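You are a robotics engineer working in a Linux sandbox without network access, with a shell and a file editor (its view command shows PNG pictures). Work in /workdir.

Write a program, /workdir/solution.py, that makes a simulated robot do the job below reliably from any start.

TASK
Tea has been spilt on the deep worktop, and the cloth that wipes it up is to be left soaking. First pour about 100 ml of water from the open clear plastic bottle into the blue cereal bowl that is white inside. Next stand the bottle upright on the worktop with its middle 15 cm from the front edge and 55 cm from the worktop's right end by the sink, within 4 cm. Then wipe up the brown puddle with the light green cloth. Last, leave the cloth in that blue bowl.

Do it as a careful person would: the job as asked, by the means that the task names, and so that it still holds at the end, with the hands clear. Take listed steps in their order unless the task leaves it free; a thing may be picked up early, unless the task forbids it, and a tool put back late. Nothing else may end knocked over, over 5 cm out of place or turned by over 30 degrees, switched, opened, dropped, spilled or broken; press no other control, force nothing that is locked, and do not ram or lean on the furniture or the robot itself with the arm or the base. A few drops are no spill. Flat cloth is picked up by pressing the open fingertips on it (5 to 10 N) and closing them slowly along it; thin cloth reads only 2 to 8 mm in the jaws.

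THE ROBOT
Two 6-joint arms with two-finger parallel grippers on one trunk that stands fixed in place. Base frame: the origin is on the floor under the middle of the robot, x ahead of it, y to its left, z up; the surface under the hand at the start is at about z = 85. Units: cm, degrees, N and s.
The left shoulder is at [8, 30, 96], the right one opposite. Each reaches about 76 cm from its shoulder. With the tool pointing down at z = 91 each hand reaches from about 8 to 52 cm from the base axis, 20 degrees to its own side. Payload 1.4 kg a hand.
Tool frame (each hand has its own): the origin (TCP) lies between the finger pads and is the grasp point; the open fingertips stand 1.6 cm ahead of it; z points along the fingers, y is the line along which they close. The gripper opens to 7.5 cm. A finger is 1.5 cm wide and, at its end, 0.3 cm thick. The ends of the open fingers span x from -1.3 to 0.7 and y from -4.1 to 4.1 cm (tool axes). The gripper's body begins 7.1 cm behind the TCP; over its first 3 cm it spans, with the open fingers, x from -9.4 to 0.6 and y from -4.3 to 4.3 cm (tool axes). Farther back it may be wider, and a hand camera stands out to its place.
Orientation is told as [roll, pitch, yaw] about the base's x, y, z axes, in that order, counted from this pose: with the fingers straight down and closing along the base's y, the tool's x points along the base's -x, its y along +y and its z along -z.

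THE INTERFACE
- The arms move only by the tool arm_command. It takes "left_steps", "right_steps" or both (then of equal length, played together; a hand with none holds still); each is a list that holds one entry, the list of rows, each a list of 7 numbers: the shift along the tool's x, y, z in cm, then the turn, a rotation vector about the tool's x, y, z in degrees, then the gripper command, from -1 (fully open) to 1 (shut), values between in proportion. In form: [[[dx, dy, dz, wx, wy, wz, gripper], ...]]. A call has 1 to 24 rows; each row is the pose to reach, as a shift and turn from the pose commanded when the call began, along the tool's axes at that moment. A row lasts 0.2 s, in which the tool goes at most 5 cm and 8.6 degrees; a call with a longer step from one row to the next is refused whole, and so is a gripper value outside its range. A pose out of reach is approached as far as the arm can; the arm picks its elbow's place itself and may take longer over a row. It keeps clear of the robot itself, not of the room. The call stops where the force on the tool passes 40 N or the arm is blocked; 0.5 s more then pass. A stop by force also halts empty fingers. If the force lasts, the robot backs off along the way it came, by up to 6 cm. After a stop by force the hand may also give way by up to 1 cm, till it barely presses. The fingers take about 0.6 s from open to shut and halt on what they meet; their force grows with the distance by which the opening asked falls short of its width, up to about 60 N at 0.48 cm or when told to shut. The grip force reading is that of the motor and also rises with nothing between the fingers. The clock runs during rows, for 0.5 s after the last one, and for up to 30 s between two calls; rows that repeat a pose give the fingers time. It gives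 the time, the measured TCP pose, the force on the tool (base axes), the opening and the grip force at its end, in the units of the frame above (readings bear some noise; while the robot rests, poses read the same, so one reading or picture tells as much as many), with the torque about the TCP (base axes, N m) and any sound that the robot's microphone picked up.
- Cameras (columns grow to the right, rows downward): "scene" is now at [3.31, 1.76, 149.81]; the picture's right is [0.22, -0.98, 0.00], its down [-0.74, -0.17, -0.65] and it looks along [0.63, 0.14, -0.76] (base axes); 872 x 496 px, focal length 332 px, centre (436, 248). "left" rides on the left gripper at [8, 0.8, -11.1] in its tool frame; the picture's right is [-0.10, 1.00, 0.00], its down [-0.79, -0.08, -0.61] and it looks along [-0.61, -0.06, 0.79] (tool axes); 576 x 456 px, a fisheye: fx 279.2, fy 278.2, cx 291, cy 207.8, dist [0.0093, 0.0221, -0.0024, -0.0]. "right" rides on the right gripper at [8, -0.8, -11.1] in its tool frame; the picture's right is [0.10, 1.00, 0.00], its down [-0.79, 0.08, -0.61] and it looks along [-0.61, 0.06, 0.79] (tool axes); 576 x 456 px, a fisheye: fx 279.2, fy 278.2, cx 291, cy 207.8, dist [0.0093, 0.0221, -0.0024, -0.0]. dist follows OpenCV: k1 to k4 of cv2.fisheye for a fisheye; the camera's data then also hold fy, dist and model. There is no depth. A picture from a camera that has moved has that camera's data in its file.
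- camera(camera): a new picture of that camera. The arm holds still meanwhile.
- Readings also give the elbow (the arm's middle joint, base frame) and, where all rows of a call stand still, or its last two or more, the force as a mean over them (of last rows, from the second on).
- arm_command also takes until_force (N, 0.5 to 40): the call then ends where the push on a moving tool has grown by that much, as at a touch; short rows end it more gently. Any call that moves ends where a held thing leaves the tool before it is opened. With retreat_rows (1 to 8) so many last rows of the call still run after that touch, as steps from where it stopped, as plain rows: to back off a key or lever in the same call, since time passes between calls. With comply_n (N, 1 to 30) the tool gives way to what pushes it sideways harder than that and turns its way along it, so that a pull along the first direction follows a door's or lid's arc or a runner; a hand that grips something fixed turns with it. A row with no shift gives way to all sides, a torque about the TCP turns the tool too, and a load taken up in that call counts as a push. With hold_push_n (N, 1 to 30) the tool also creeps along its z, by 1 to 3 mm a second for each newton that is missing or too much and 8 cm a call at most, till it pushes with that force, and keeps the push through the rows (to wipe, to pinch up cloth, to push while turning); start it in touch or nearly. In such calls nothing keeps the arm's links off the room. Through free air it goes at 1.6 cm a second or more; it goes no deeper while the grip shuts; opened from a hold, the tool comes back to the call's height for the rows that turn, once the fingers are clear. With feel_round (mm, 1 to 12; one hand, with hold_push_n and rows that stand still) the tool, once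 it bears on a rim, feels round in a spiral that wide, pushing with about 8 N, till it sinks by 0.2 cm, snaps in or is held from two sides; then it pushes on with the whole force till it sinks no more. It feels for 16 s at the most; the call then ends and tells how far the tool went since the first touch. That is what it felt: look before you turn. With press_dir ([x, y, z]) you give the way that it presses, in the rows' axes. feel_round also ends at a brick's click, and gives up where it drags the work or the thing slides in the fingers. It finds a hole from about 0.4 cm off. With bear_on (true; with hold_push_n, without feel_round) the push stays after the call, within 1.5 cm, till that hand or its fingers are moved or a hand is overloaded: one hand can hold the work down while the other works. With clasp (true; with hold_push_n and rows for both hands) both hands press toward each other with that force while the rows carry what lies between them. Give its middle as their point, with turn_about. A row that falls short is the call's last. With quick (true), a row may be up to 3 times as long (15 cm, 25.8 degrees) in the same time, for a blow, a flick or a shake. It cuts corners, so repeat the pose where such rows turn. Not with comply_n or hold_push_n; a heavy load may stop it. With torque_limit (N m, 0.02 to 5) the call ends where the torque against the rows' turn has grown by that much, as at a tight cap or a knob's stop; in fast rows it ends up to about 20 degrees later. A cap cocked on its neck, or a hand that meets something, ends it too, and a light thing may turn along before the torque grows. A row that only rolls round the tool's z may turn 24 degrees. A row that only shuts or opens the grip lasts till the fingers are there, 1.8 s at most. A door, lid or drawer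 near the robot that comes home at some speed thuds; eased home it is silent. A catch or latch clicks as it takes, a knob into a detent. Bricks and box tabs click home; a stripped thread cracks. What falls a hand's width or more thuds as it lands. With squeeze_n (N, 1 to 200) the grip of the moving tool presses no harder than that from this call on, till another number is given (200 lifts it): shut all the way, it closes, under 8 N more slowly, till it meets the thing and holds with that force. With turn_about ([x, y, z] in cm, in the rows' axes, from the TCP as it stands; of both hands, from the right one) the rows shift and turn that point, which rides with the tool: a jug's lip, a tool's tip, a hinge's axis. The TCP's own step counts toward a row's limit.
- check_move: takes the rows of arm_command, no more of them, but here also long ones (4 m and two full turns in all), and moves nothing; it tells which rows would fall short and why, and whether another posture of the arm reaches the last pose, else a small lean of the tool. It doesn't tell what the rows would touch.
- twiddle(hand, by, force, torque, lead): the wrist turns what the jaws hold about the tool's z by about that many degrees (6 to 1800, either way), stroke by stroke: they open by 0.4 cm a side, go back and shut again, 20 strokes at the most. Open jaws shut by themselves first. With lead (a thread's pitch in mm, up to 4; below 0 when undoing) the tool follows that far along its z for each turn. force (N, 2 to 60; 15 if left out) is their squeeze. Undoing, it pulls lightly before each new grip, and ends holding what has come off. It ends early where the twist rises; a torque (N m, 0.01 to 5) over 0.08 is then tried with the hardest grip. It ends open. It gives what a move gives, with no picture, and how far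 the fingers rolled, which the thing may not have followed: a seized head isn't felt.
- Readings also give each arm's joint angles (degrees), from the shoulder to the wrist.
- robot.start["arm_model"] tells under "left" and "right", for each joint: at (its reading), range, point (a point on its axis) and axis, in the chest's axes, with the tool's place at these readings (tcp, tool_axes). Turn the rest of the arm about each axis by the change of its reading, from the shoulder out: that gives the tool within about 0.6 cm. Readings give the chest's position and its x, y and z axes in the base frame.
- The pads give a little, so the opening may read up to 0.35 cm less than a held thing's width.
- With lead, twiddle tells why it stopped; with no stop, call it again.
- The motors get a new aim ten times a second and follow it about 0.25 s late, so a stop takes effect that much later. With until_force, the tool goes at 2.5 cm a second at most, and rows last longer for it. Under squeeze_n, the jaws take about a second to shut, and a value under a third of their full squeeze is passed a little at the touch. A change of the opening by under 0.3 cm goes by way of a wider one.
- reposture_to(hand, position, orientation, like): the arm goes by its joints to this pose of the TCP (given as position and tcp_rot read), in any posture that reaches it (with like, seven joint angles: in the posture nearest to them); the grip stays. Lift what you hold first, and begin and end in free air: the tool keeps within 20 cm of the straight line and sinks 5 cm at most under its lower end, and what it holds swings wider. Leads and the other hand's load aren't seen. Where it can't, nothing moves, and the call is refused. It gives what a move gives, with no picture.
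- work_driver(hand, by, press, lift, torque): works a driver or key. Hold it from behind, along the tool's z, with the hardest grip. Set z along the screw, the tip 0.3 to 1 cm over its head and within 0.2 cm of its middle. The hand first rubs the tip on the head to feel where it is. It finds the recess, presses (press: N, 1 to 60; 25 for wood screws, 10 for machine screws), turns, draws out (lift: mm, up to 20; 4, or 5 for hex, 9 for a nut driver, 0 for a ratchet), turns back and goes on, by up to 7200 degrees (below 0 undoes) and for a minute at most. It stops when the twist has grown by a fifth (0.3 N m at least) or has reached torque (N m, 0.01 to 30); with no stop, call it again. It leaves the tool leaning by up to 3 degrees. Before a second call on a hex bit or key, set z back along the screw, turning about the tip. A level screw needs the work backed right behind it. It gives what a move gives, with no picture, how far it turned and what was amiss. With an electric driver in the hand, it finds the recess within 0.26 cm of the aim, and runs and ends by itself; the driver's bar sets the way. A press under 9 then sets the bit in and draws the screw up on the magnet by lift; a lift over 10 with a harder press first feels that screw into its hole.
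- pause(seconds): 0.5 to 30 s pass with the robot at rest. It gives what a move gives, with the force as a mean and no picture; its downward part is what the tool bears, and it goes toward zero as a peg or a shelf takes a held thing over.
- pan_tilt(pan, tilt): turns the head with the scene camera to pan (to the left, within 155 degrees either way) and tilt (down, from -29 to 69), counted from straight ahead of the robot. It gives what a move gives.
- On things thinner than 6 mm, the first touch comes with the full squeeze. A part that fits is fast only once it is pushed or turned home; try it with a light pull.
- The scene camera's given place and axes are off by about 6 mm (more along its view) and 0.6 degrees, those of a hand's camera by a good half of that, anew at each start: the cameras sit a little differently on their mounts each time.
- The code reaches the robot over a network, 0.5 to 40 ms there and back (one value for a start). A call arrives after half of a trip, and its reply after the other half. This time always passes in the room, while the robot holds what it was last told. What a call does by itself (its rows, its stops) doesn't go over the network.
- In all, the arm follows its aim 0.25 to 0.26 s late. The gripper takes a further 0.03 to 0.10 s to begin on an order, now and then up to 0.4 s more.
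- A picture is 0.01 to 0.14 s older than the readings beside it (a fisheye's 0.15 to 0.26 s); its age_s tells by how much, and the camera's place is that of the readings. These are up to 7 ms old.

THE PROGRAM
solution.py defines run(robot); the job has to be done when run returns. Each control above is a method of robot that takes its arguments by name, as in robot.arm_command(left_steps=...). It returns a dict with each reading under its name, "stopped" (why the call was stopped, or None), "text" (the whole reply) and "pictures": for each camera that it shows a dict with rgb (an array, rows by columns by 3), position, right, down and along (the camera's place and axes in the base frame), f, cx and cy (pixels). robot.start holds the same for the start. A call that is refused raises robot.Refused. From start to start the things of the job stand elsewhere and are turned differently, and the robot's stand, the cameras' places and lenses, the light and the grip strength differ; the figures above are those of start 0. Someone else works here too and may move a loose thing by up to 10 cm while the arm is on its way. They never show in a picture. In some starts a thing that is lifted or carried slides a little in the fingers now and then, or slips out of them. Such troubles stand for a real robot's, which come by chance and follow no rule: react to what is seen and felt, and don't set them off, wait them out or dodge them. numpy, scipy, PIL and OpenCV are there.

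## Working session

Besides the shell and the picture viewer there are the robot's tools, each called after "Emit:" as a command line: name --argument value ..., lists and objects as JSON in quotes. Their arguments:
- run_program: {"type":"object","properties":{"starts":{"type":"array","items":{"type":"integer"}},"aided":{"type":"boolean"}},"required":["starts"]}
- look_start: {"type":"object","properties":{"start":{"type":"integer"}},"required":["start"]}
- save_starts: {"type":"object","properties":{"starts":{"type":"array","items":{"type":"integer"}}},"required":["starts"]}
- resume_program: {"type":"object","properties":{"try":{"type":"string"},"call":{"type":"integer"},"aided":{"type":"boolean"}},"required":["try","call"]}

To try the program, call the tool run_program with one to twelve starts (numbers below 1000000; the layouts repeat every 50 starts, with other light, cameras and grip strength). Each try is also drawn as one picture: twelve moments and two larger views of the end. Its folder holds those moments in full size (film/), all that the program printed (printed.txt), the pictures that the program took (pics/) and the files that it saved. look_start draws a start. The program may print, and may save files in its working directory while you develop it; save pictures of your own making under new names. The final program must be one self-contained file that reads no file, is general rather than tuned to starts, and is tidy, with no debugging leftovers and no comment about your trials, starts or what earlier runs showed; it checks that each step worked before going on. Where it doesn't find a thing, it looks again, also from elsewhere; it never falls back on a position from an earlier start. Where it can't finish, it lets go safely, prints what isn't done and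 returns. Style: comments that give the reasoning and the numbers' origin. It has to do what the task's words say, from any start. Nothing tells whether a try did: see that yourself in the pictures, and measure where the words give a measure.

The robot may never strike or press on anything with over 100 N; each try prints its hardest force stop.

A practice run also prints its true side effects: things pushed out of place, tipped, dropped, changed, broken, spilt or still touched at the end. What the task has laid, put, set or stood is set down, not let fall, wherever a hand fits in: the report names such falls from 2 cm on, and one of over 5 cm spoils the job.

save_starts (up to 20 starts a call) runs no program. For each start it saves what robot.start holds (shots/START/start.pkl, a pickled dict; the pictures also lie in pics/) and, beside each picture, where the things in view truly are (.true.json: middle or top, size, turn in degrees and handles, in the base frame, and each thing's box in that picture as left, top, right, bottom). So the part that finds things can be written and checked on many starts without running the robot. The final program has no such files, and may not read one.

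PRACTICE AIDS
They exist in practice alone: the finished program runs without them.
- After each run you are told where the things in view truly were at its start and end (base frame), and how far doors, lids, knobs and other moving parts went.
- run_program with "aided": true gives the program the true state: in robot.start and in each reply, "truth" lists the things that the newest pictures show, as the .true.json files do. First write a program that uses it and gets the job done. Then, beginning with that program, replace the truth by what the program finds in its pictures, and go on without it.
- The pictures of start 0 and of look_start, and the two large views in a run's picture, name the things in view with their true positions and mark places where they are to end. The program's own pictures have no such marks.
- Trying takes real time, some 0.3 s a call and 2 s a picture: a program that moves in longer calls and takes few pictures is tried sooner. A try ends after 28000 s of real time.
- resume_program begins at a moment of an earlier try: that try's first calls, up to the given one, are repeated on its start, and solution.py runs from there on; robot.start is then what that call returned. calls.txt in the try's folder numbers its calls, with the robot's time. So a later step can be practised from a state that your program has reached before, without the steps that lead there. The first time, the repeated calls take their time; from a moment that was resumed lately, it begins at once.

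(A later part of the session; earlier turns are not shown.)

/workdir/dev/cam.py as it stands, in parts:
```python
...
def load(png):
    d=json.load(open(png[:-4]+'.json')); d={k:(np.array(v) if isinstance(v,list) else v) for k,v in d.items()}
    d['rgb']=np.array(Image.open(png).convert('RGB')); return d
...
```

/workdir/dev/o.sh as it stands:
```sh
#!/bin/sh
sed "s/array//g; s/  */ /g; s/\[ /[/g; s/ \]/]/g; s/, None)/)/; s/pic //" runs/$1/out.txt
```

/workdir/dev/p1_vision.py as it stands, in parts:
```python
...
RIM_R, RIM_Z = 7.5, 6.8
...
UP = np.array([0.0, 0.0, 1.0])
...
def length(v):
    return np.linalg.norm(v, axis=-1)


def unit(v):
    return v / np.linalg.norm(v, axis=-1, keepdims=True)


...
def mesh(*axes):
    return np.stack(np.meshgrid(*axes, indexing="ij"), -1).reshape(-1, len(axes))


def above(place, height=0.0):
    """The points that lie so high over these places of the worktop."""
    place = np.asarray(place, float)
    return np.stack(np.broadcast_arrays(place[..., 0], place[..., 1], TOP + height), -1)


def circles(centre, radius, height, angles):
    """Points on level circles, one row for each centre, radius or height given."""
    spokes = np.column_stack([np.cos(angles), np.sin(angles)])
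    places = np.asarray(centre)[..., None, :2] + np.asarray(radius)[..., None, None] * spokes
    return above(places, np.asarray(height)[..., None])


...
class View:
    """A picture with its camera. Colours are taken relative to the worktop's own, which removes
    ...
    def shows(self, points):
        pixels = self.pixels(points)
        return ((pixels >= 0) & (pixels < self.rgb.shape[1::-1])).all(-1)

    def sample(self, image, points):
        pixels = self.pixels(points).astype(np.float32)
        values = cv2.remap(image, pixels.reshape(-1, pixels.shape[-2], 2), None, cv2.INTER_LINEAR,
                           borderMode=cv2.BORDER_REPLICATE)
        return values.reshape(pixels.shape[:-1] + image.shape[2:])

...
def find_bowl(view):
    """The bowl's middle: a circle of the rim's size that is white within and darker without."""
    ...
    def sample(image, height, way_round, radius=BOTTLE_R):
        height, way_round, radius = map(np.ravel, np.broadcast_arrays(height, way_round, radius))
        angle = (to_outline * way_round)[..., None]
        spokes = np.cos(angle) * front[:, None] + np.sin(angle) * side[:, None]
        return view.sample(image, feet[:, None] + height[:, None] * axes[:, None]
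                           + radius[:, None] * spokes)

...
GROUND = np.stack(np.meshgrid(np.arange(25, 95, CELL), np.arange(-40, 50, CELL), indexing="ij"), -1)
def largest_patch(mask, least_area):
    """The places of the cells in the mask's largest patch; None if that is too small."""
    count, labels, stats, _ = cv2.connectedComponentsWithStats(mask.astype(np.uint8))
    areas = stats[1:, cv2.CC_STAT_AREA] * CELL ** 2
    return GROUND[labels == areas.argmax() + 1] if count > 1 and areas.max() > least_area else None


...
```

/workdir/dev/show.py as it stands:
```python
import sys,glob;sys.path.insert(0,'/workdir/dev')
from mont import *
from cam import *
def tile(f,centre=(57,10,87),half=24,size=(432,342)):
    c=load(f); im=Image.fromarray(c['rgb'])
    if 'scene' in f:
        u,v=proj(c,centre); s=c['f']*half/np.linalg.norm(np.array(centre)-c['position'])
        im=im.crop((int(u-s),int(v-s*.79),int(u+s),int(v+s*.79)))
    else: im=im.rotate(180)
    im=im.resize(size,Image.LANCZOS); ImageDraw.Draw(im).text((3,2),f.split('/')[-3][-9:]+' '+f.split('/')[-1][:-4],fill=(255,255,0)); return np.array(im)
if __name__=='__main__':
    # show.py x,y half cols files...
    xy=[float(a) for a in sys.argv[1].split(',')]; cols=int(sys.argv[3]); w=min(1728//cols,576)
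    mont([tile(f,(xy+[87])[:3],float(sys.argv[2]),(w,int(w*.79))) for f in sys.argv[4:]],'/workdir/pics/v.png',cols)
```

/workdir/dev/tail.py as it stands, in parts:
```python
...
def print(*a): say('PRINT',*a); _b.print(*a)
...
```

```bash
cd /workdir && cp -r dev dev_v1 && ls runs/008_start0/pics | grep png | tr '\n' ' '; dev/o.sh 008_start3 | tail -32; dev/o.sh 008_start9 | tail -42; dev/o.sh 008_start0 | grep -A60 'find_bowl' | sed -n '48,100p'
```

```text
000_left.png 000_right.png 000_scene.png 007_scene.png 009_scene.png 011_scene.png 013_scene.png 014_scene.png 016_scene.png 017_scene.png 019_scene.png 021_right.png 025_right.png 030_right.png 035_right.png 039_right.png 042_scene.png 047_right.png 048_scene.png 052_scene.png 054_scene.png 056_scene.png 058_scene.png 060_scene.png 062_scene.png 064_scene.png 066_scene.png 068_scene.png 070_scene.png 072_scene.png 074_scene.png 076_scene.png 078_scene.png 080_scene.png 082_scene.png 084_scene.png 086_scene.png 088_scene.png 090_scene.png 092_scene.png 094_scene.png 096_scene.png 098_right.png 099_scene.png 104_right.png 107_right.png 116_scene.png 117_scene.png 120_left.png 121_scene.png 122_scene.png 126_left.png 131_scene.png 132_scene.png 136_left.png 142_scene.png 147_scene.png 148_scene.png 150_scene.png 152_left.png 154_scene.png 156_left.png 158_scene.png 160_left.png 165_scene.png  slack left [-0.17 0.24 0.23 1.49 1.23 -0.65]
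 [113] scene ('water', [55.5, -30.4, 95.6], 0) ('light', [72.8, 9.9, 86.2])
 find_cloth (([72.92, 5.49]), 38)
 [114] scene ('water', [55.5, -30.4, 95.6], 0) ('light', [72.8, 9.9, 86.2])
 find_bowl [68.37 -9.45]
[115] t=94.9 l p [60.86 10.41 97.39] lean 46 err [-0.02 -0.02 0.69] [-0.3 -0.8 -0.2] F 0.0 w 7.49 2s
[116] t=96.0 l p [66.79 8.25 92.83] lean 47 err [0.25 -0.16 1.13] [-0.5 -1.6 -0.2] F 0.0 w 7.49 2s
[117] t=96.9 l p [65.86 8.69 89.82] lean 42 err [-0.68 0.28 -1.88] [1. 2.6 -0.1] F 0.0 w 7.49 2s
[118] t=97.8 l p [67. 8.32 93.09] lean 47 err [0.47 -0.09 1.39] [-0.6 -1.6 0.2] F 0.0 w 7.49 1s
 [120] left ('water', [55.5, -30.4, 95.6], 0) ('light', [72.8, 9.9, 86.2])
 find_cloth (([76.65, 9.32]), 251)
PRINT Setback: the cloth has been moved.
[121] t=100.0 l p [67.07 8.27 93.31] lean 47 err [0.54 -0.14 1.61] [-0.7 -1.8 0.1] F 0.0 w 7.49 2s
[122] t=101.2 l p [64.2 9.26 100.52] lean 47 err [0.49 -0.16 0.82] [-0.6 -1.4 0.1] F 0.0 w 7.49 2s
[123] t=104.7 l p [35.08 40.38 98.56] lean 16 err [0.9 0.12 0.56] [0.6 -1.2 0.4] F 0.0 w 7.49 5s
 [124] scene ('water', [55.5, -30.4, 95.6], 0) ('light', [72.8, 9.9, 86.2])
 find_cloth (([73.34, 10.22]), 152)
 [125] scene ('water', [55.5, -30.4, 95.6], 0) ('light', [72.8, 9.9, 86.2])
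 find_bowl [68.37 -9.45]
[126] t=108.4 l p [62.37 14.07 97.88] lean 46 err [0.47 0.14 1.18] [-0.6 -1.3 0.9] F 0.0 w 7.49 7s
[127] t=109.5 l p [68.16 12.41 93.5] lean 48 err [0.49 0.13 1.8] [-1. -2.5 0.9] F 0.0 w 7.49 2s
[128] t=110.5 l p [67.33 12.41 90.47] lean 43 err [-0.34 0.13 -1.23] [0.6 1.8 -0.1] F 0.0 w 7.49 2s
[129] t=111.4 l p [68.03 12.24 92.24] lean 46 err [0.36 -0.03 0.54] [-0. -0.7 0.] F 0.0 w 7.49 3s
 [131] left ('water', [55.5, -30.4, 95.6], 0) ('light', [72.8, 9.9, 86.2])
 find_cloth (([76.33, 8.15]), 264)
[132] t=113.5 l p [69.78 11.65 89.8] lean 48 err [0.19 -0.08 1.1] [-0.2 -1.1 -0.1] F 0.0 w 7.49 4s
[133] t=115.3 l p [69.94 11.57 87.73] lean 47 err [0.34 -0.15 1.03] [-0.6 -1.5 -0.2] F -7.0 w 7.49 14s
[134] t=116.4 l p [70.59 11.13 88.07] lean 49 err [1. -0.6 1.37] [-2.1 -3.2 -0.4] F -7.0 w 5.41 10s
PRINT Setback: stopped in row 3 (left hand): the force on the tool passed its limit at 40 N (the readings are from after the stop); the commanded pose is now the measured one.
[135] t=118.0 l p [70.27 11.12 88.21] lean 48 err [-0.31 -0.01 0.14] [0.4 0.4 -0.3] F 0.0 w 7.49 13s
[136] t=119.2 l p [67.89 12.03 98.51] lean 50 err [0.18 0.06 2.44] [-0.6 -2. -0.4] F 0.0 w 7.49 5s
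[137] t=122.7 l p [34.99 40.48 100.09] lean 16 err [0.81 0.22 2.09] [0.7 -0.8 -0.5] F 0.0 w 7.49 7s
PRINT Setback: the bottle is no longer in front of the hand.
[56] t=56.1 r p [52.92 -28.23 95.75] lean 70 err [0.62 -0.12 -0.22] [0.1 0.5 -0.7] F 0.0 w 7.49 4s
[57] t=58.5 r p [32.28 -45.23 99.52] lean 70 err [0.3 -0.21 0.52] [-0.1 -0.4 -0.] F 0.0 w 7.49 4s
 [58] scene ('water', [70.3, -18.4, 95.6], 0) ('light', [67.8, 9.9, 86.2])
 find_puddle (([51.43, 10.14]), 55)
[59] t=61.4 l p [51.36 10.54 97.15] lean 36 err [-0.07 0.4 0.15] [0. 0.3 0.6] F 0.0 w 7.49 6s
 [61] left ('water', [70.3, -18.4, 95.6], 0) ('light', [67.8, 9.9, 86.2])
 slack left [-0.02 0.04 0.01 -1.63 0.12 0.05]
 [62] scene ('water', [70.3, -18.4, 95.6], 0) ('light', [67.8, 9.9, 86.2])
 find_cloth None
 [64] scene ('water', [70.3, -18.4, 95.6], 0) ('light', [67.8, 9.9, 86.2])
 find_cloth (([68.54, 6.2]), 60)
 [66] scene ('water', [70.3, -18.4, 95.6], 0) ('light', [67.8, 9.9, 86.2])
 find_bowl [55.69 -11.19]
[67] t=67.2 l p [60.09 9.09 97.03] lean 45 err [-0.23 0.01 0.33] [0.2 0.2 0.2] F 0.0 w 7.49 2s
[68] t=68.4 l p [65.83 6.84 92.25] lean 45 err [-0.1 -0.08 0.55] [0. -0.1 0.1] F 0.0 w 7.49 2s
 [70] left ('water', [70.3, -18.4, 95.6], 0) ('light', [67.8, 9.9, 86.2])
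 find_cloth (([69.23, 10.04]), 164)
[71] t=70.6 l p [67.5 6.24 89.1] lean 46 err [-0.29 0.03 0.4] [0.2 0.6 0.] F 0.0 w 7.49 2s
[72] t=72.3 l p [67.6 6.31 87.26] lean 45 err [-0.2 0.11 0.56] [0.6 -0. -0.4] F -7.0 w 7.49 10s
[73] t=81.8 l p [68.39 7.16 87.25] lean 46 err [0.6 0.96 0.55] [1.4 -1.3 1.4] F -7.0 w 1.22 61s
 [74] scene ('water', [70.3, -18.4, 95.6], 0) ('light', [68.1, 9.4, 86.4])
 find_bowl [55.69 -11.2]
[75] t=87.2 l p [53.5 5.35 87.52] lean 29 err [2.38 0.38 0.82] [-0.2 -5.4 2.6] F -5.0 w 1.18 50s
[76] t=91.6 l p [48.97 5.61 87.44] lean 24 err [0.85 2.11 0.74] [2.3 -1.6 3.3] F -5.0 w 1.14 44s
[77] t=95.3 l p [53.4 28.4 89.12] lean 24 err [-0.04 -0.74 0.42] [-0.9 -0.4 -1.8] F 0.0 w 1.14 34s
 [78] scene ('water', [70.3, -18.4, 95.6], 0) ('light', [51.2, 28.8, 87.3])
 [79] scene ('water', [70.3, -18.4, 95.6], 0) ('light', [51.2, 28.8, 87.3])
 find_bowl [55.69 -11.19]
[80] t=98.0 l p [53.29 28.77 107.06] lean 30 err [-0.15 -0.37 0.06] [-0.3 0.2 -1.8] F 0.0 w 1.1 43s
 [81] scene ('water', [70.3, -18.4, 95.6], 0) ('light', [51.9, 29.2, 103.9])
 [83] left ('water', [70.3, -18.4, 95.6], 0) ('light', [51.9, 29.2, 103.9])
[84] t=103.9 l p [55.97 -10.35 106.36] lean 58 err [0.28 0.84 -0.64] [0.4 1.7 2.7] F 0.0 w 1.1 77s
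 [85] scene ('water', [70.3, -18.4, 95.6], 0) ('light', [56.4, -10.4, 105.6])
 [87] left ('water', [70.3, -18.4, 95.6], 0) ('light', [56.1, -10.2, 103.1])
[88] t=108.6 l p [56.27 -10.99 90.87] lean 45 err [0.58 0.2 0.87] [-1.3 -0.9 2.] F 0.0 w 1.1 48s
 [89] scene ('water', [70.3, -18.4, 95.6], 0) ('light', [55.6, -10.5, 88.9])
 [91] left ('water', [70.3, -18.4, 95.6], 0) ('light', [55.6, -10.5, 88.9])
[92] t=111.6 l p [56.21 -11.16 90.88] lean 45 err [0.52 0.03 0.88] [-0.9 -1.1 0.4] F 0.0 w 4.83 24s
[93] t=113.8 l p [55.86 -11.1 99.96] lean 53 err [0.17 0.09 -1.04] [0.5 0.8 0.1] F 0.0 w 4.83 13s
[94] t=118.1 l p [34.11 40.04 97.92] lean 15 err [-0.08 -0.2 -0.08] [-0.1 -0.3 0.2] F 0.0 w 4.83 6s
 [95] scene ('water', [70.3, -18.4, 95.6], 0) ('light', [54.7, -11.8, 88.9])
 water_in 0
[52] t=45.4 r p [58.41 -13.34 100.89] lean 86 err [0.01 0.13 -0.04] [0.2 -0. 0.1] F 4.3 w 6.02 10s
 [53] scene ('water', [58.1, -12.5, 101.2], 76) ('light', [62.8, 14.9, 86.2])
 water_in 0
[54] t=46.5 r p [58.31 -13.38 100.79] lean 86 err [-0.09 0.09 -0.14] [0.1 -0. 0.2] F 4.3 w 6.02 11s
 [55] scene ('water', [58.0, -12.6, 101.1], 77) ('light', [62.8, 14.9, 86.2])
 water_in 0
[56] t=47.6 r p [58.36 -13.36 100.76] lean 87 err [-0.05 0.11 -0.17] [-0.1 -0.2 0.1] F 4.3 w 6.02 13s
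 [57] scene ('water', [58.1, -12.5, 101.1], 79) ('light', [62.8, 14.9, 86.2])
 water_in 0
[58] t=48.8 r p [58.31 -13.37 100.76] lean 87 err [-0.09 0.1 -0.17] [-0.1 0.1 -0.1] F 4.3 w 6.02 17s
 [59] scene ('water', [58.0, -12.5, 101.1], 79) ('light', [62.8, 14.9, 86.2])
 water_in 0
[60] t=50.0 r p [58.39 -13.4 100.99] lean 87 err [-0.01 0.07 0.06] [-0.1 -0.3 0.] F 4.3 w 6.02 16s
 [61] scene ('water', [58.1, -12.5, 101.3], 81) ('light', [62.8, 14.9, 86.2])
 water_in 0
[62] t=51.1 r p [58.31 -13.36 101.05] lean 88 err [-0.09 0.11 0.12] [-0. -0.4 0.1] F 4.3 w 6.02 19s
 [63] scene ('water', [58.0, -12.6, 101.3], 82) ('light', [62.8, 14.9, 86.2])
 water_in 13
 [65] scene ('water', [58.0, -12.6, 101.3], 82) ('light', [62.8, 14.9, 86.2])
 water_in 22
 [67] scene ('water', [58.0, -12.6, 101.3], 82) ('light', [62.8, 14.9, 86.2])
 water_in 32
 [69] scene ('water', [58.0, -12.5, 101.3], 82) ('light', [62.8, 14.9, 86.2])
 water_in 34
 [71] scene ('water', [58.0, -12.5, 101.3], 82) ('light', [62.8, 14.9, 86.2])
 water_in 45
 [73] scene ('water', [58.0, -12.5, 101.3], 82) ('light', [62.8, 14.9, 86.2])
 water_in 47
 [75] scene ('water', [58.0, -12.5, 101.3], 82) ('light', [62.8, 14.9, 86.2])
 water_in 56
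 [77] scene ('water', [58.0, -12.5, 101.3], 82) ('light', [62.8, 14.9, 86.2])
 water_in 58
 [79] scene ('water', [58.0, -12.5, 101.3], 82) ('light', [62.8, 14.9, 86.2])
 water_in 61
[80] t=60.4 r p [58.35 -13.36 101.17] lean 89 err [-0.06 0.11 0.23] [0.2 -0.7 0.2] F 3.7 w 6.02 38s
 [81] scene ('water', [58.1, -12.5, 101.5], 83) ('light', [62.8, 14.9, 86.2])
 water_in 63
[82] t=61.6 r p [58.37 -13.36 101.05] lean 89 err [-0.04 0.11 0.11] [0.1 -0.5 0.2] F 3.7 w 6.02 31s
 [83] scene ('water', [58.1, -12.5, 101.3], 84) ('light', [62.8, 14.9, 86.2])
 water_in 76
 [85] scene ('water', [58.1, -12.5, 101.3], 84) ('light', [62.8, 14.9, 86.2])
 water_in 77
 [87] scene ('water', [58.1, -12.5, 101.2], 84) ('light', [62.8, 14.9, 86.2])
 water_in 79
[88] t=64.8 r p [58.34 -13.39 101.03] lean 89 err [-0.07 0.08 0.09] [-0.1 -0.4 0.1] F 3.5 w 6.02 25s
 [89] scene ('water', [58.0, -12.6, 101.3], 85) ('light', [62.8, 14.9, 86.2])
 water_in 95
[90] t=66.3 r p [58.24 -13.13 101.] lean 81 err [-0.15 0.32 -1.71] [-1. 1. 0.2] F 3.4 w 6.02 26s
 [91] scene ('water', [58.0, -12.1, 101.5], 63) ('light', [62.8, 14.9, 86.2])
--
 find_bowl [50.92 -1.56]
[95] t=70.7 r p [55.03 -15.4 103.19] lean 70 err [0.12 0.26 -1.63] [-1.3 0.7 0.6] F 3.3 w 6.02 9s
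```

```bash
cd /workdir && cat dev/cam.py | head -20; cat dev/t_all.py; cat dev/labelset.py; cat dev/mont.py; python3 dev/show.py 60,10 24 4 runs/008_start0/pics/{126_left,136_left,152_left,160_left}.png runs/008_start3/pics/1{21,32}_left.png runs/008_start30/pics/1{87,98}_left.png runs/008_start9/pics/{071_left,092_left,096_scene}.png runs/008_start30/pics/231_scene.png
```

```text
import numpy as np, cv2, pickle, json
from PIL import Image
def load(png):
    d=json.load(open(png[:-4]+'.json')); d={k:(np.array(v) if isinstance(v,list) else v) for k,v in d.items()}
    d['rgb']=np.array(Image.open(png).convert('RGB')); return d
def proj(c,P):
    P=np.asarray(P,float)-c['position']; x=P@c['right'];y=P@c['down'];z=P@c['along']
    if 'dist' in c:
        r=np.hypot(x,y)+1e-9;th=np.arctan2(r,z);k=c['dist'];td=th*(1+k[0]*th**2+k[1]*th**4+k[2]*th**6+k[3]*th**8)
        return np.stack([c['cx']+c['f']*td*x/r,c['cy']+c['fy']*td*y/r],-1)
    return np.stack([c['cx']+c['f']*x/z,c['cy']+c['f']*y/z],-1)
def samp(c,P):
    uv=proj(c,P).astype(np.float32); return cv2.remap(c['rgb'],uv[...,0],uv[...,1],cv2.INTER_CUBIC)
def grid(im,x0,y0,s,step=1):
    im=im.copy();h,w=im.shape[:2];o=im.copy()
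    for k in range(0,int(w/s)+1,step): cv2.line(o,(int(k*s),0),(int(k*s),h),(255,255,0),1);cv2.putText(im,str(x0(k)),(int(k*s)+1,12),0,0.4,(255,0,0))
    for k in range(0,int(h/s)+1,step): cv2.line(o,(0,int(k*s)),(w,int(k*s)),(255,255,0),1);cv2.putText(im,str(y0(k)),(1,int(k*s)-1),0,0.4,(255,0,0))
    return cv2.addWeighted(im,.8,o,.2,0)
import sys,json,glob,pickle,time;sys.path.insert(0,'dev')
from p1_vision import *
from cam import load
np.set_printoptions(precision=2,suppress=True,linewidth=200)
for st in range(38):
    s=pickle.load(open(f'shots/{st}/start.pkl','rb')); t={x['name']:x for x in json.load(open(f'shots/{st}/pics/000_scene.true.json'))['things']}
    w=np.array(t['deep worktop']['top'][:2])-[70,-1]
    v=View(s['pictures']['scene']); c=find_cloth(v); p=find_puddle(v); b=find_bowl(v); bo=find_bottle(v)
    out=[]
    for side in ('left','right'):
        h=View(s['pictures'][side]); R=Rotation.from_euler('xyz',s[side+'_tcp_rot'],degrees=True).as_matrix()@FINGERS_DOWN
        near=h.sample(h.tint,above(h.position[:2]+mesh(np.arange(9,14,.5),np.r_[-16:-8:.5,8:16:.5])))
        out+=[round(float(np.median(near)),2),hand_mount(h,np.array(s[side+'_position']),R)[3:]]
    print(st,c.mean(0)-t['light green cloth']['centre'][:2],len(c)//16,None if p is None else (p.mean(0)-w,len(p)//16),b-t['cereal bowl']['centre'][:2],None if bo is None else bo-t['water bottle']['centre'][:2],round(water_in(v,b)),*out)
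for st in (0,3,8,10,12,26,30,37):
    t={x['name']:x for x in json.load(open(f'shots/{st}/pics/000_scene.true.json'))['things']}
    S=sorted(glob.glob(f'runs/007_start{st}/pics/*scene.png')); cast=View(load(S[4])).cast
    m=head_mount([View(load(f),cast) for f in S[1:5]]); V=[View(load(f),cast).remount(m) for f in S]
    t0=time.time();g=find_bottle_place(V[1]);t1=time.time()
    b=find_bowl(V[4]); B=[find_bowl(v) for v in V[5:]]
    print(st,g-t['deep worktop']['top'][:2]+[25,24],round(t1-t0,1),[round(water_in(v,b)) for v in V[5:]],[None if x is None else round(float(length(x-b)),1) for x in B[::3]])
import sys,json,glob,pickle,time;sys.path.insert(0,'dev')
import p1_vision as V
from p1_vision import *
from cam import load
def items(runs):
    for run in runs:
        L=pickle.load(open(f'{run}/log.pkl','rb')); F=sorted(glob.glob(f'{run}/pics/*right.png')); v0=View(load(F[0])); k=0; last=None
        for e in L:
            if e[0]=='move': last=e[7]
            elif e[0] in('arm_command','pause'): last=e[2]
            if (e[0]=='pic' and e[1]=='right') or (e[0]=='camera' and e[1]['camera']=='right'):
                k+=1; tr=e[3] if e[0]=='pic' else e[2].get('truth'); b=[x for x in tr if x['name']=='water bottle']
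                if not b: continue
                R=Rotation.from_euler('xyz',last['right_tcp_rot'],degrees=True).as_matrix()@FINGERS_DOWN; p=np.array(last['right_position']); w=last['right_gripper_width']
                if w>7: yield F[k],'free',View(load(F[k]),v0.cast),above(b[0]['centre']),UP
                elif w>5: a=R@unit(np.array([-.94,0,-.34])); yield F[k],'held',View(load(F[k]),v0.cast),p-9.5*a,a
SC=[0];_s=V.search
def s2(*a,**k):
    r=_s(*a,**k);SC[:]=[r[1],r[0]];return r
SC=V.V_SC
if __name__=='__main__':
    np.set_printoptions(precision=1,suppress=True,linewidth=200)
    for run in sys.argv[1:]:
        o={'free':[],'held':[],'none':[]}
        for f,kind,v,foot,a in items([run]):
            V.fit_label(v,foot,a,kind=='held'); o[kind].append(f'{SC[0]*100:.0f}'+(f'({SC[1][1]:.1f},{SC[1][2]:.1f},{SC[1][4]*57:.0f})' if kind=='held' else ''))
            if kind=='free':
                side=unit(np.cross(UP,foot-v.position)); m=[]
                for d in (-9,9): V.fit_label(v,foot+d*side,a); m.append(SC[0])
                o['none'].append(f'{max(m)*100:.0f}')
        print(run[5:],*[k+' '+' '.join(x) for k,x in o.items()],sep=' | ')
import sys
from PIL import Image, ImageDraw
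def mont(files,out,cols=3,scale=1.0,crop=None):
    ims=[Image.open(f).convert('RGB') if isinstance(f,str) else Image.fromarray(f) for f in files]
    if crop: ims=[i.crop(crop) for i in ims]
    ims=[i.resize((int(i.width*scale),int(i.height*scale)),Image.LANCZOS) for i in ims]
    w=max(i.width for i in ims);h=max(i.height for i in ims)
    M=Image.new('RGB',(w*min(cols,len(ims)),h*((len(ims)+cols-1)//cols)))
    for k,i in enumerate(ims):
        if isinstance(files[k],str): ImageDraw.Draw(i).text((4,2),files[k].replace('runs/','').replace('pics/','')[-40:],fill=(255,255,0))
        M.paste(i,((k%cols)*w,(k//cols)*h))
    M.save(out)
if __name__=='__main__':
    a=sys.argv[1:]; crop=None
    if a[0].startswith('crop='): crop=tuple(map(int,a.pop(0)[5:].split(',')))
    mont(a[2:],'pics/v.png',int(a[0]),float(a[1]),crop)Traceback (most recent call last):
  File "/workdir/dev/show.py", line 14, in <module>
    mont([tile(f,(xy+[87])[:3],float(sys.argv[2]),(w,int(w*.79))) for f in sys.argv[4:]],'/workdir/pics/v.png',cols)
          ~~~~^^^^^^^^^^^^^^^^^^^^^^^^^^^^^^^^^^^^^^^^^^^^^^^^^^^
  File "/workdir/dev/show.py", line 5, in tile
    c=load(f); im=Image.fromarray(c['rgb'])
  File "/workdir/dev/cam.py", line 4, in load
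    d=json.load(open(png[:-4]+'.json')); d={k:(np.array(v) if isinstance(v,list) else v) for k,v in d.items()}
                ~~~~^^^^^^^^^^^^^^^^^^
FileNotFoundError: [Errno 2] No such file or directory: 'runs/008_start3/pics/121_left.json'
```

View /workdir/pics/v.png

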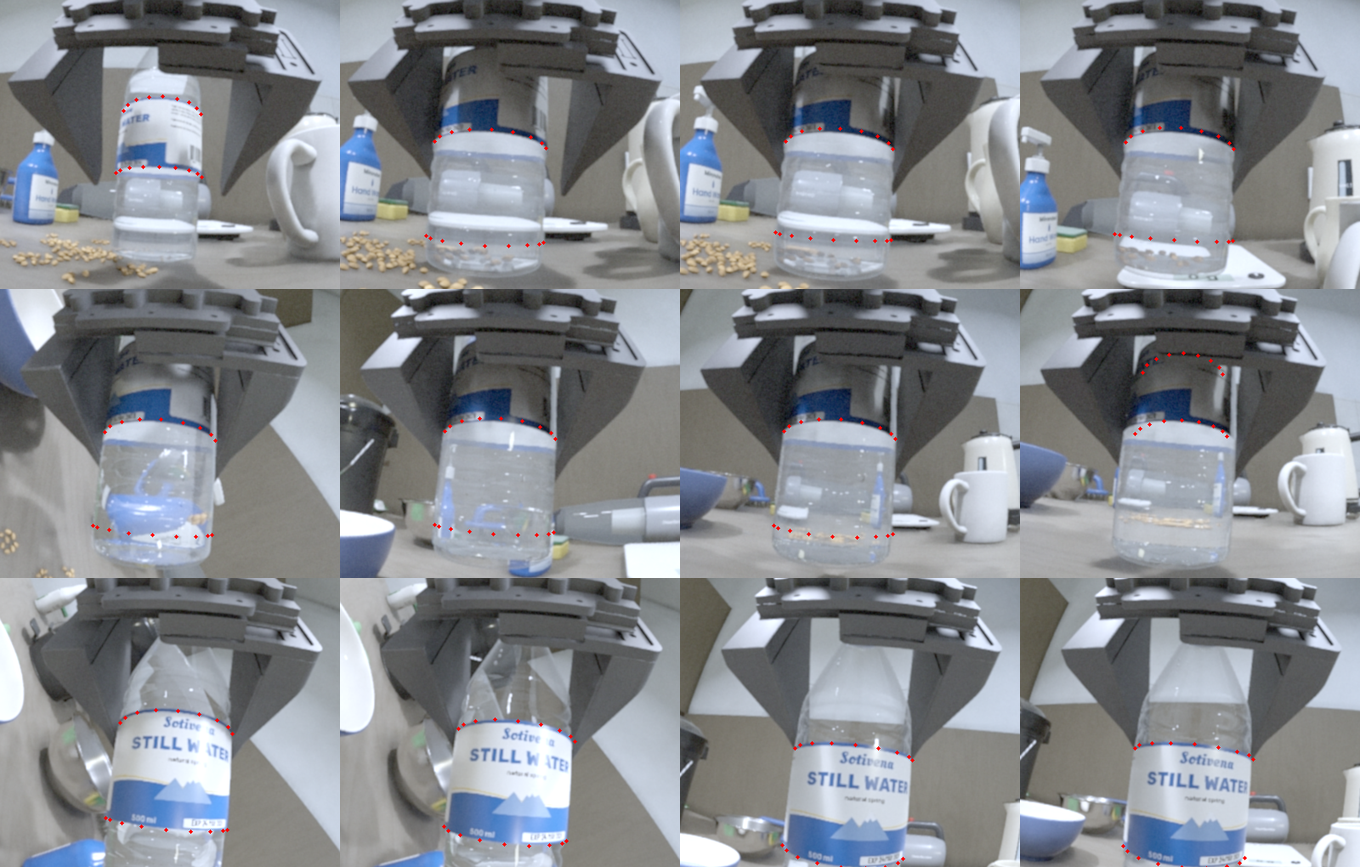

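```bash
cd /workdir && for s in 3 9 30; do ls runs/008_start$s/pics | grep -E 'left.png' | tr '\n' ' '; ls runs/008_start$s/pics/*scene.png | tail -1; done; python3 dev/show.py 60,0 24 4 runs/008_start0/pics/{126_left,136_left,152_left,160_left}.png $(ls runs/008_start3/pics/*left.png | sed -n '3,4p') $(ls runs/008_start30/pics/*left.png | sed -n '3,4p') $(ls runs/008_start9/pics/*left.png | sed -n '3p;6p') $(ls runs/008_start9/pics/*scene.png | tail -1) $(ls runs/008_start30/pics/*scene.png | tail -1)
```

```text
000_left.png 120_left.png 129_left.png 142_left.png runs/008_start3/pics/135_scene.png
000_left.png 068_left.png 077_left.png 094_left.png 099_left.png 103_left.png runs/008_start9/pics/108_scene.png
000_left.png 199_left.png 205_left.png 216_left.png 239_left.png 243_left.png 247_left.png runs/008_start30/pics/251_scene.png
```

View /workdir/pics/v.png

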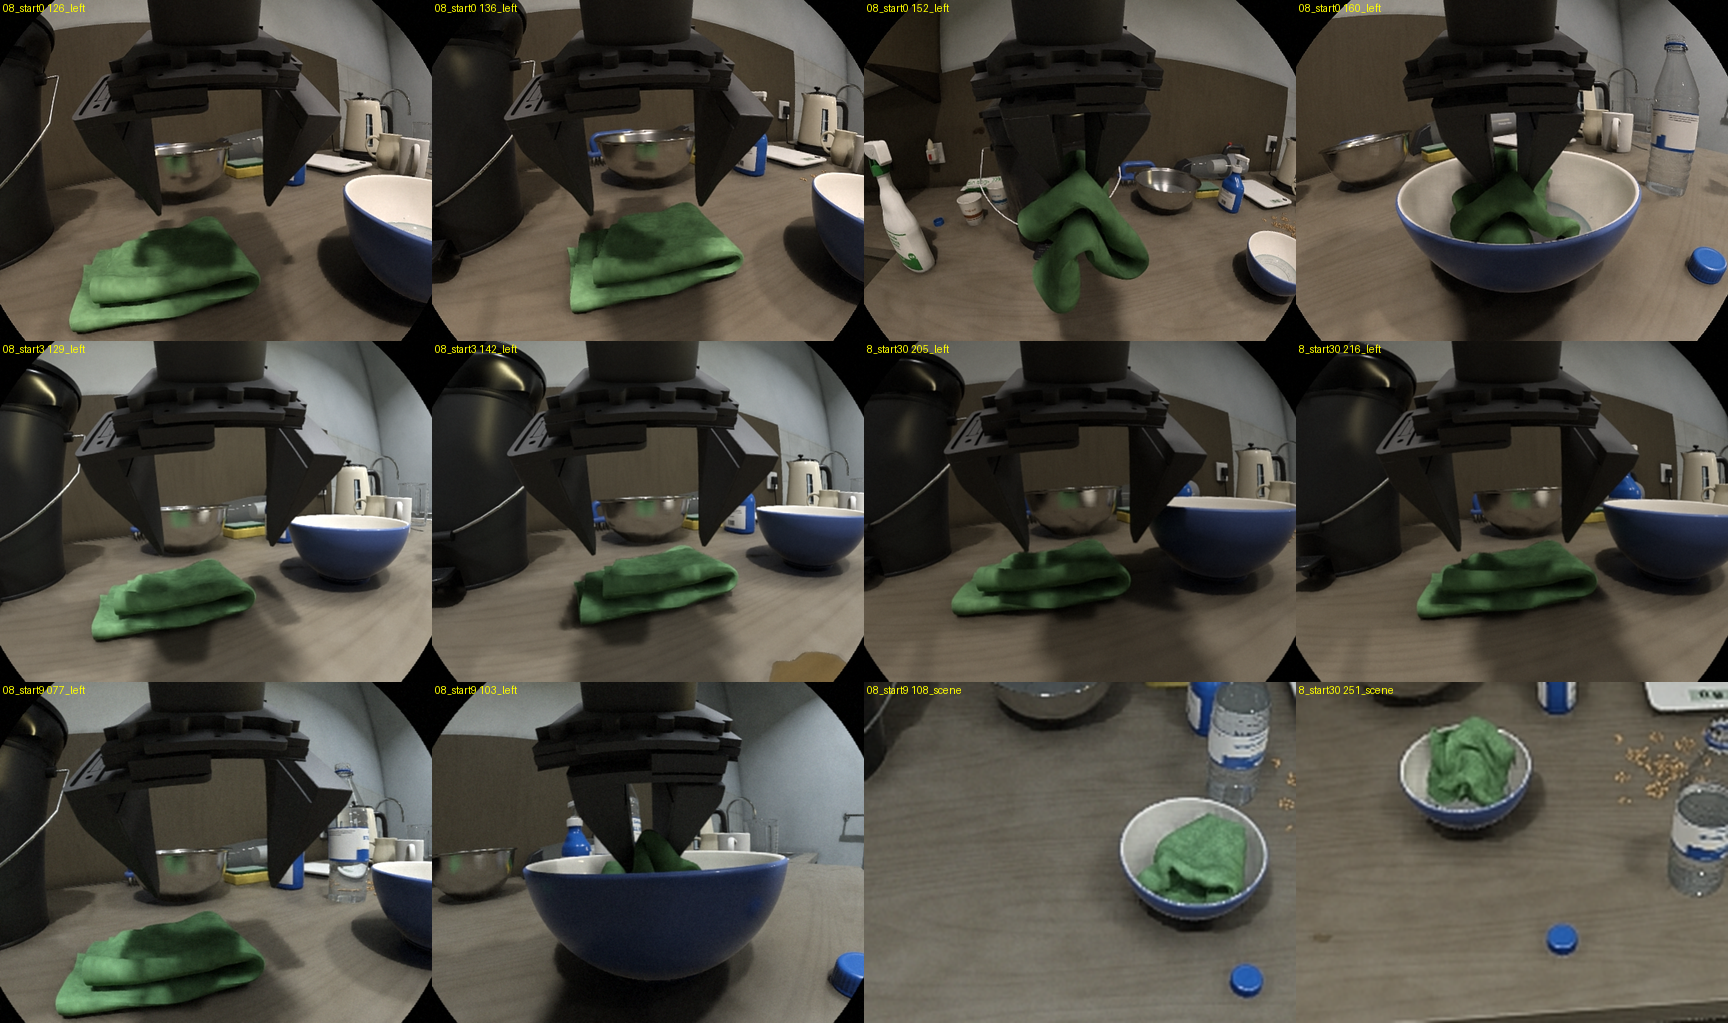

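```bash
cd /workdir && cat > dev/t_cloth.py <<'E'
import sys,json,glob,pickle,time;sys.path.insert(0,'dev')
from p1_vision import *
from cam import load
np.set_printoptions(precision=1,suppress=True,linewidth=200)
def fc(view,hs):
    m=np.all([(view.sample(view.green,above(GROUND,h))>0.12)&view.shows(above(GROUND,h)) for h in hs],0)
    r=largest_patch(m,25); return r
for st,names in ((0,'120 126 136'),(3,'120 129 142'),(9,'068 077'),(30,'199 205 216')):
    t={x['name']:x for x in json.load(open(f'shots/{st}/pics/000_scene.true.json'))['things']}; c=np.array(t['light green cloth']['centre'][:2])
    d=f'runs/008_start{st}/pics/'; cast=View(load(d+'000_left.png')).cast
    for v,n in [(View(load(d+'000_scene.png')),'head')]+[(View(load(d+n+'_left.png'),cast),n) for n in names.split()]:
        print(st,n,round(v.position[2]-85,1),*[(r.mean(0)-c,len(r)//16) if r is not None else None for hs in ([1.3],[.3,2.2],[.3,2.6],[.6,3]) for r in [fc(v,hs)]])
for st in (0,9,30):
    d=f'runs/008_start{st}/pics/'; f=sorted(glob.glob(d+'*scene.png'))[-1]; v=View(load(f),View(load(d+'000_scene.png')).cast)
    b=find_bowl(v); print(st,b,[(r.mean(0),len(r)//16) for hs in ([5],[6.8]) for r in [fc(v,hs)]])
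E
python3 dev/t_cloth.py | sed 's/array//g'
```

```text
0 head 64.8 (([-1.3, -0.5]), 148) (([-1.4, -0.5]), 121) (([-1.6, -0.6]), 115) (([-1.9, -0.7]), 112)
0 120 16.2 (([-1.1,  0.2]), 147) (([-1.4,  0.2]), 97) (([-1.9,  0.3]), 83) (([-2.5,  0.4]), 76)
0 126 11.4 (([-0.2,  0. ]), 143) (([-0.7, -0.1]), 101) (([-1.1, -0. ]), 88) (([-1.6, -0. ]), 78)
0 136 12.2 (([-0.2, -0.3]), 149) (([-0.6, -0. ]), 108) (([-1. ,  0.1]), 94) (([-1.4,  0.3]), 85)
3 head 65.4 (([-0.1,  1.2]), 155) (([-0.1,  1.1]), 124) (([-0.3,  1.1]), 116) (([-0.7,  1. ]), 113)
3 120 16.4 (([ 5.4, -2.6]), 254) (([ 4.8, -2.5]), 179) (([ 4.3, -2.4]), 158) (([ 3.5, -2.2]), 145)
3 129 10.3 (([ 7.1, -3. ]), 337) (([ 6. , -2.8]), 228) (([ 5.2, -2.7]), 194) (([ 4.2, -2.4]), 170)
3 142 9.5 (([ 7.5, -5.1]), 389) (([ 6.2, -4.4]), 260) (([ 5.4, -4. ]), 219) (([ 4.2, -3.5]), 189)
9 head 64.6 (([0.5, 0.1]), 154) (([0.5, 0. ]), 124) (([ 0.2, -0.1]), 117) (([-0.1, -0.1]), 115)
9 068 16.5 (([-1.8,  0.9]), 142) (([-2.1,  0.9]), 94) (([-2.6,  0.9]), 82) (([-3.2,  1.1]), 74)
9 077 9.6 (([-0.5,  0.8]), 149) (([-1.2,  0.8]), 96) (([-1.6,  0.8]), 79) (([-2.2,  0.9]), 67)
30 head 65.3 (([1. , 0.8]), 152) (([0.9, 0.7]), 119) (([0.7, 0.6]), 111) (([0.3, 0.5]), 108)
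30 199 16.0 (([ 6.1, -2.1]), 252) (([ 5.6, -2.2]), 174) (([ 5. , -2.1]), 153) (([ 4.1, -2. ]), 140)
30 205 8.8 (([ 7.6, -2.1]), 364) (([ 6.3, -2.2]), 235) (([ 5.4, -2.2]), 193) (([ 4.1, -2. ]), 163)
30 216 9.0 (([ 7.4, -2.9]), 360) (([ 6.1, -2.7]), 235) (([ 5.2, -2.5]), 195) (([ 4.1, -2.2]), 165)
0 None [(([50.1, -2.1]), 92), (([48.7, -2. ]), 86)]
9 None [(([ 55.4, -12.4]), 95), (([ 53.9, -12.1]), 89)]
30 None [(([72.4,  4.5]), 115), (([70.4,  4.4]), 109)]
```

```bash
cd /workdir && cat > dev/t_bowl.py <<'E'
import sys,json,glob,pickle,time;sys.path.insert(0,'dev')
from p1_vision import *
from cam import load
np.set_printoptions(precision=2,suppress=True,linewidth=200)
def sc(view,mode):
    angles = np.linspace(0, 2 * np.pi, 24, endpoint=False)
    light=lambda c,r: view.sample(view.light, circles(c, r, RIM_Z, angles))
    places = mesh(np.arange(30.0, 90), np.arange(-40.0, 35))
    inside = np.minimum(light(places, RIM_R - 1.1), light(places, RIM_R - 3.6) + 0.2)
    s=np.clip((inside - light(places, RIM_R + 0.9)) / 0.5, -1, 1)
    if mode==1: s=np.clip(s,0,1)
    if mode==2: s=np.sort(s,1)[:,10:]
    s=s.mean(1); b=places[s.argmax()]
    return b,round(float(s.max()),2),round(float(s[length(places-b)>7].max()),2)
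for st in (0,9,30):
    d=f'runs/008_start{st}/pics/'; F=sorted(glob.glob(d+'*scene.png'))[-5:]; cast=View(load(d+'000_scene.png')).cast
    for f in F:
        v=View(load(f),cast); print(st,f[-13:],*[sc(v,m) for m in (0,1,2)])
    L=pickle.load(open(f'runs/008_start{st}/log.pkl','rb')); P=[np.array(e[2]['left_position']) for e in L if e[0]=='pause'][-3]
    v=View(load(F[1]),cast); side=unit(np.cross(UP,P-v.position)); hs=np.arange(0,22,.5)
    g=v.sample(v.green,above(P,hs)[:,None]+np.arange(-8,8,.5)[:,None]*side)>0.12; print(P,hs[g.sum(1)>1].min())
E
python3 dev/t_bowl.py | sed 's/array//g'; python3 dev/show.py 58,8,92 32 4 $(for s in 0 9 30; do ls runs/008_start$s/pics/*scene.png | tail -4; done)
```

```text
0 148_scene.png (([50., -2.]), 1.0, 0.51) (([50., -2.]), 1.0, 0.54) (([48., -2.]), 1.0, 0.86)
0 150_scene.png (([50., -2.]), 1.0, 0.51) (([50., -2.]), 1.0, 0.54) (([48., -2.]), 1.0, 0.87)
0 154_scene.png (([48., -2.]), 0.88, 0.57) (([49., -2.]), 0.91, 0.57) (([48., -2.]), 1.0, 0.9)
0 158_scene.png (([63., 12.]), 0.6, 0.58) (([63., 12.]), 0.6, 0.6) (([63., 12.]), 0.99, 0.93)
0 165_scene.png (([49., -1.]), 0.54, 0.51) (([49., -1.]), 0.56, 0.54) (([88.,  8.]), 0.86, 0.86)
[ 47.9   33.4  106.99] 12.0
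9 090_scene.png (([ 56., -11.]), 0.99, 0.56) (([ 56., -11.]), 0.99, 0.58) (([ 55., -12.]), 1.0, 0.89)
9 092_scene.png (([ 56., -12.]), 1.0, 0.55) (([ 56., -12.]), 1.0, 0.57) (([ 55., -12.]), 1.0, 0.9)
9 097_scene.png (([ 55., -12.]), 0.89, 0.52) (([ 55., -12.]), 0.89, 0.53) (([ 55., -12.]), 1.0, 0.89)
9 101_scene.png (([61.,  3.]), 0.65, 0.58) (([61.,  3.]), 0.65, 0.62) (([60.,  3.]), 1.0, 0.95)
9 108_scene.png (([86.,  2.]), 0.56, 0.51) (([86.,  2.]), 0.59, 0.54) (([ 88., -36.]), 0.89, 0.89)
[ 52.62  28.74 106.89] 7.0
30 235_scene.png (([69.,  5.]), 1.0, 0.41) (([69.,  5.]), 1.0, 0.44) (([69.,  4.]), 1.0, 0.75)
30 237_scene.png (([69.,  5.]), 1.0, 0.44) (([69.,  5.]), 1.0, 0.47) (([69.,  4.]), 1.0, 0.8)
30 241_scene.png (([70.,  4.]), 0.98, 0.65) (([70.,  4.]), 0.98, 0.65) (([69.,  4.]), 1.0, 1.0)
30 245_scene.png (([69., 18.]), 0.62, 0.54) (([69., 18.]), 0.63, 0.55) (([69., 18.]), 0.99, 0.89)
30 251_scene.png (([43., 25.]), 0.43, 0.41) (([ 84., -26.]), 0.44, 0.44) (([ 84., -26.]), 0.76, 0.73)
[ 58.79  38.45 106.85] 13.5
```

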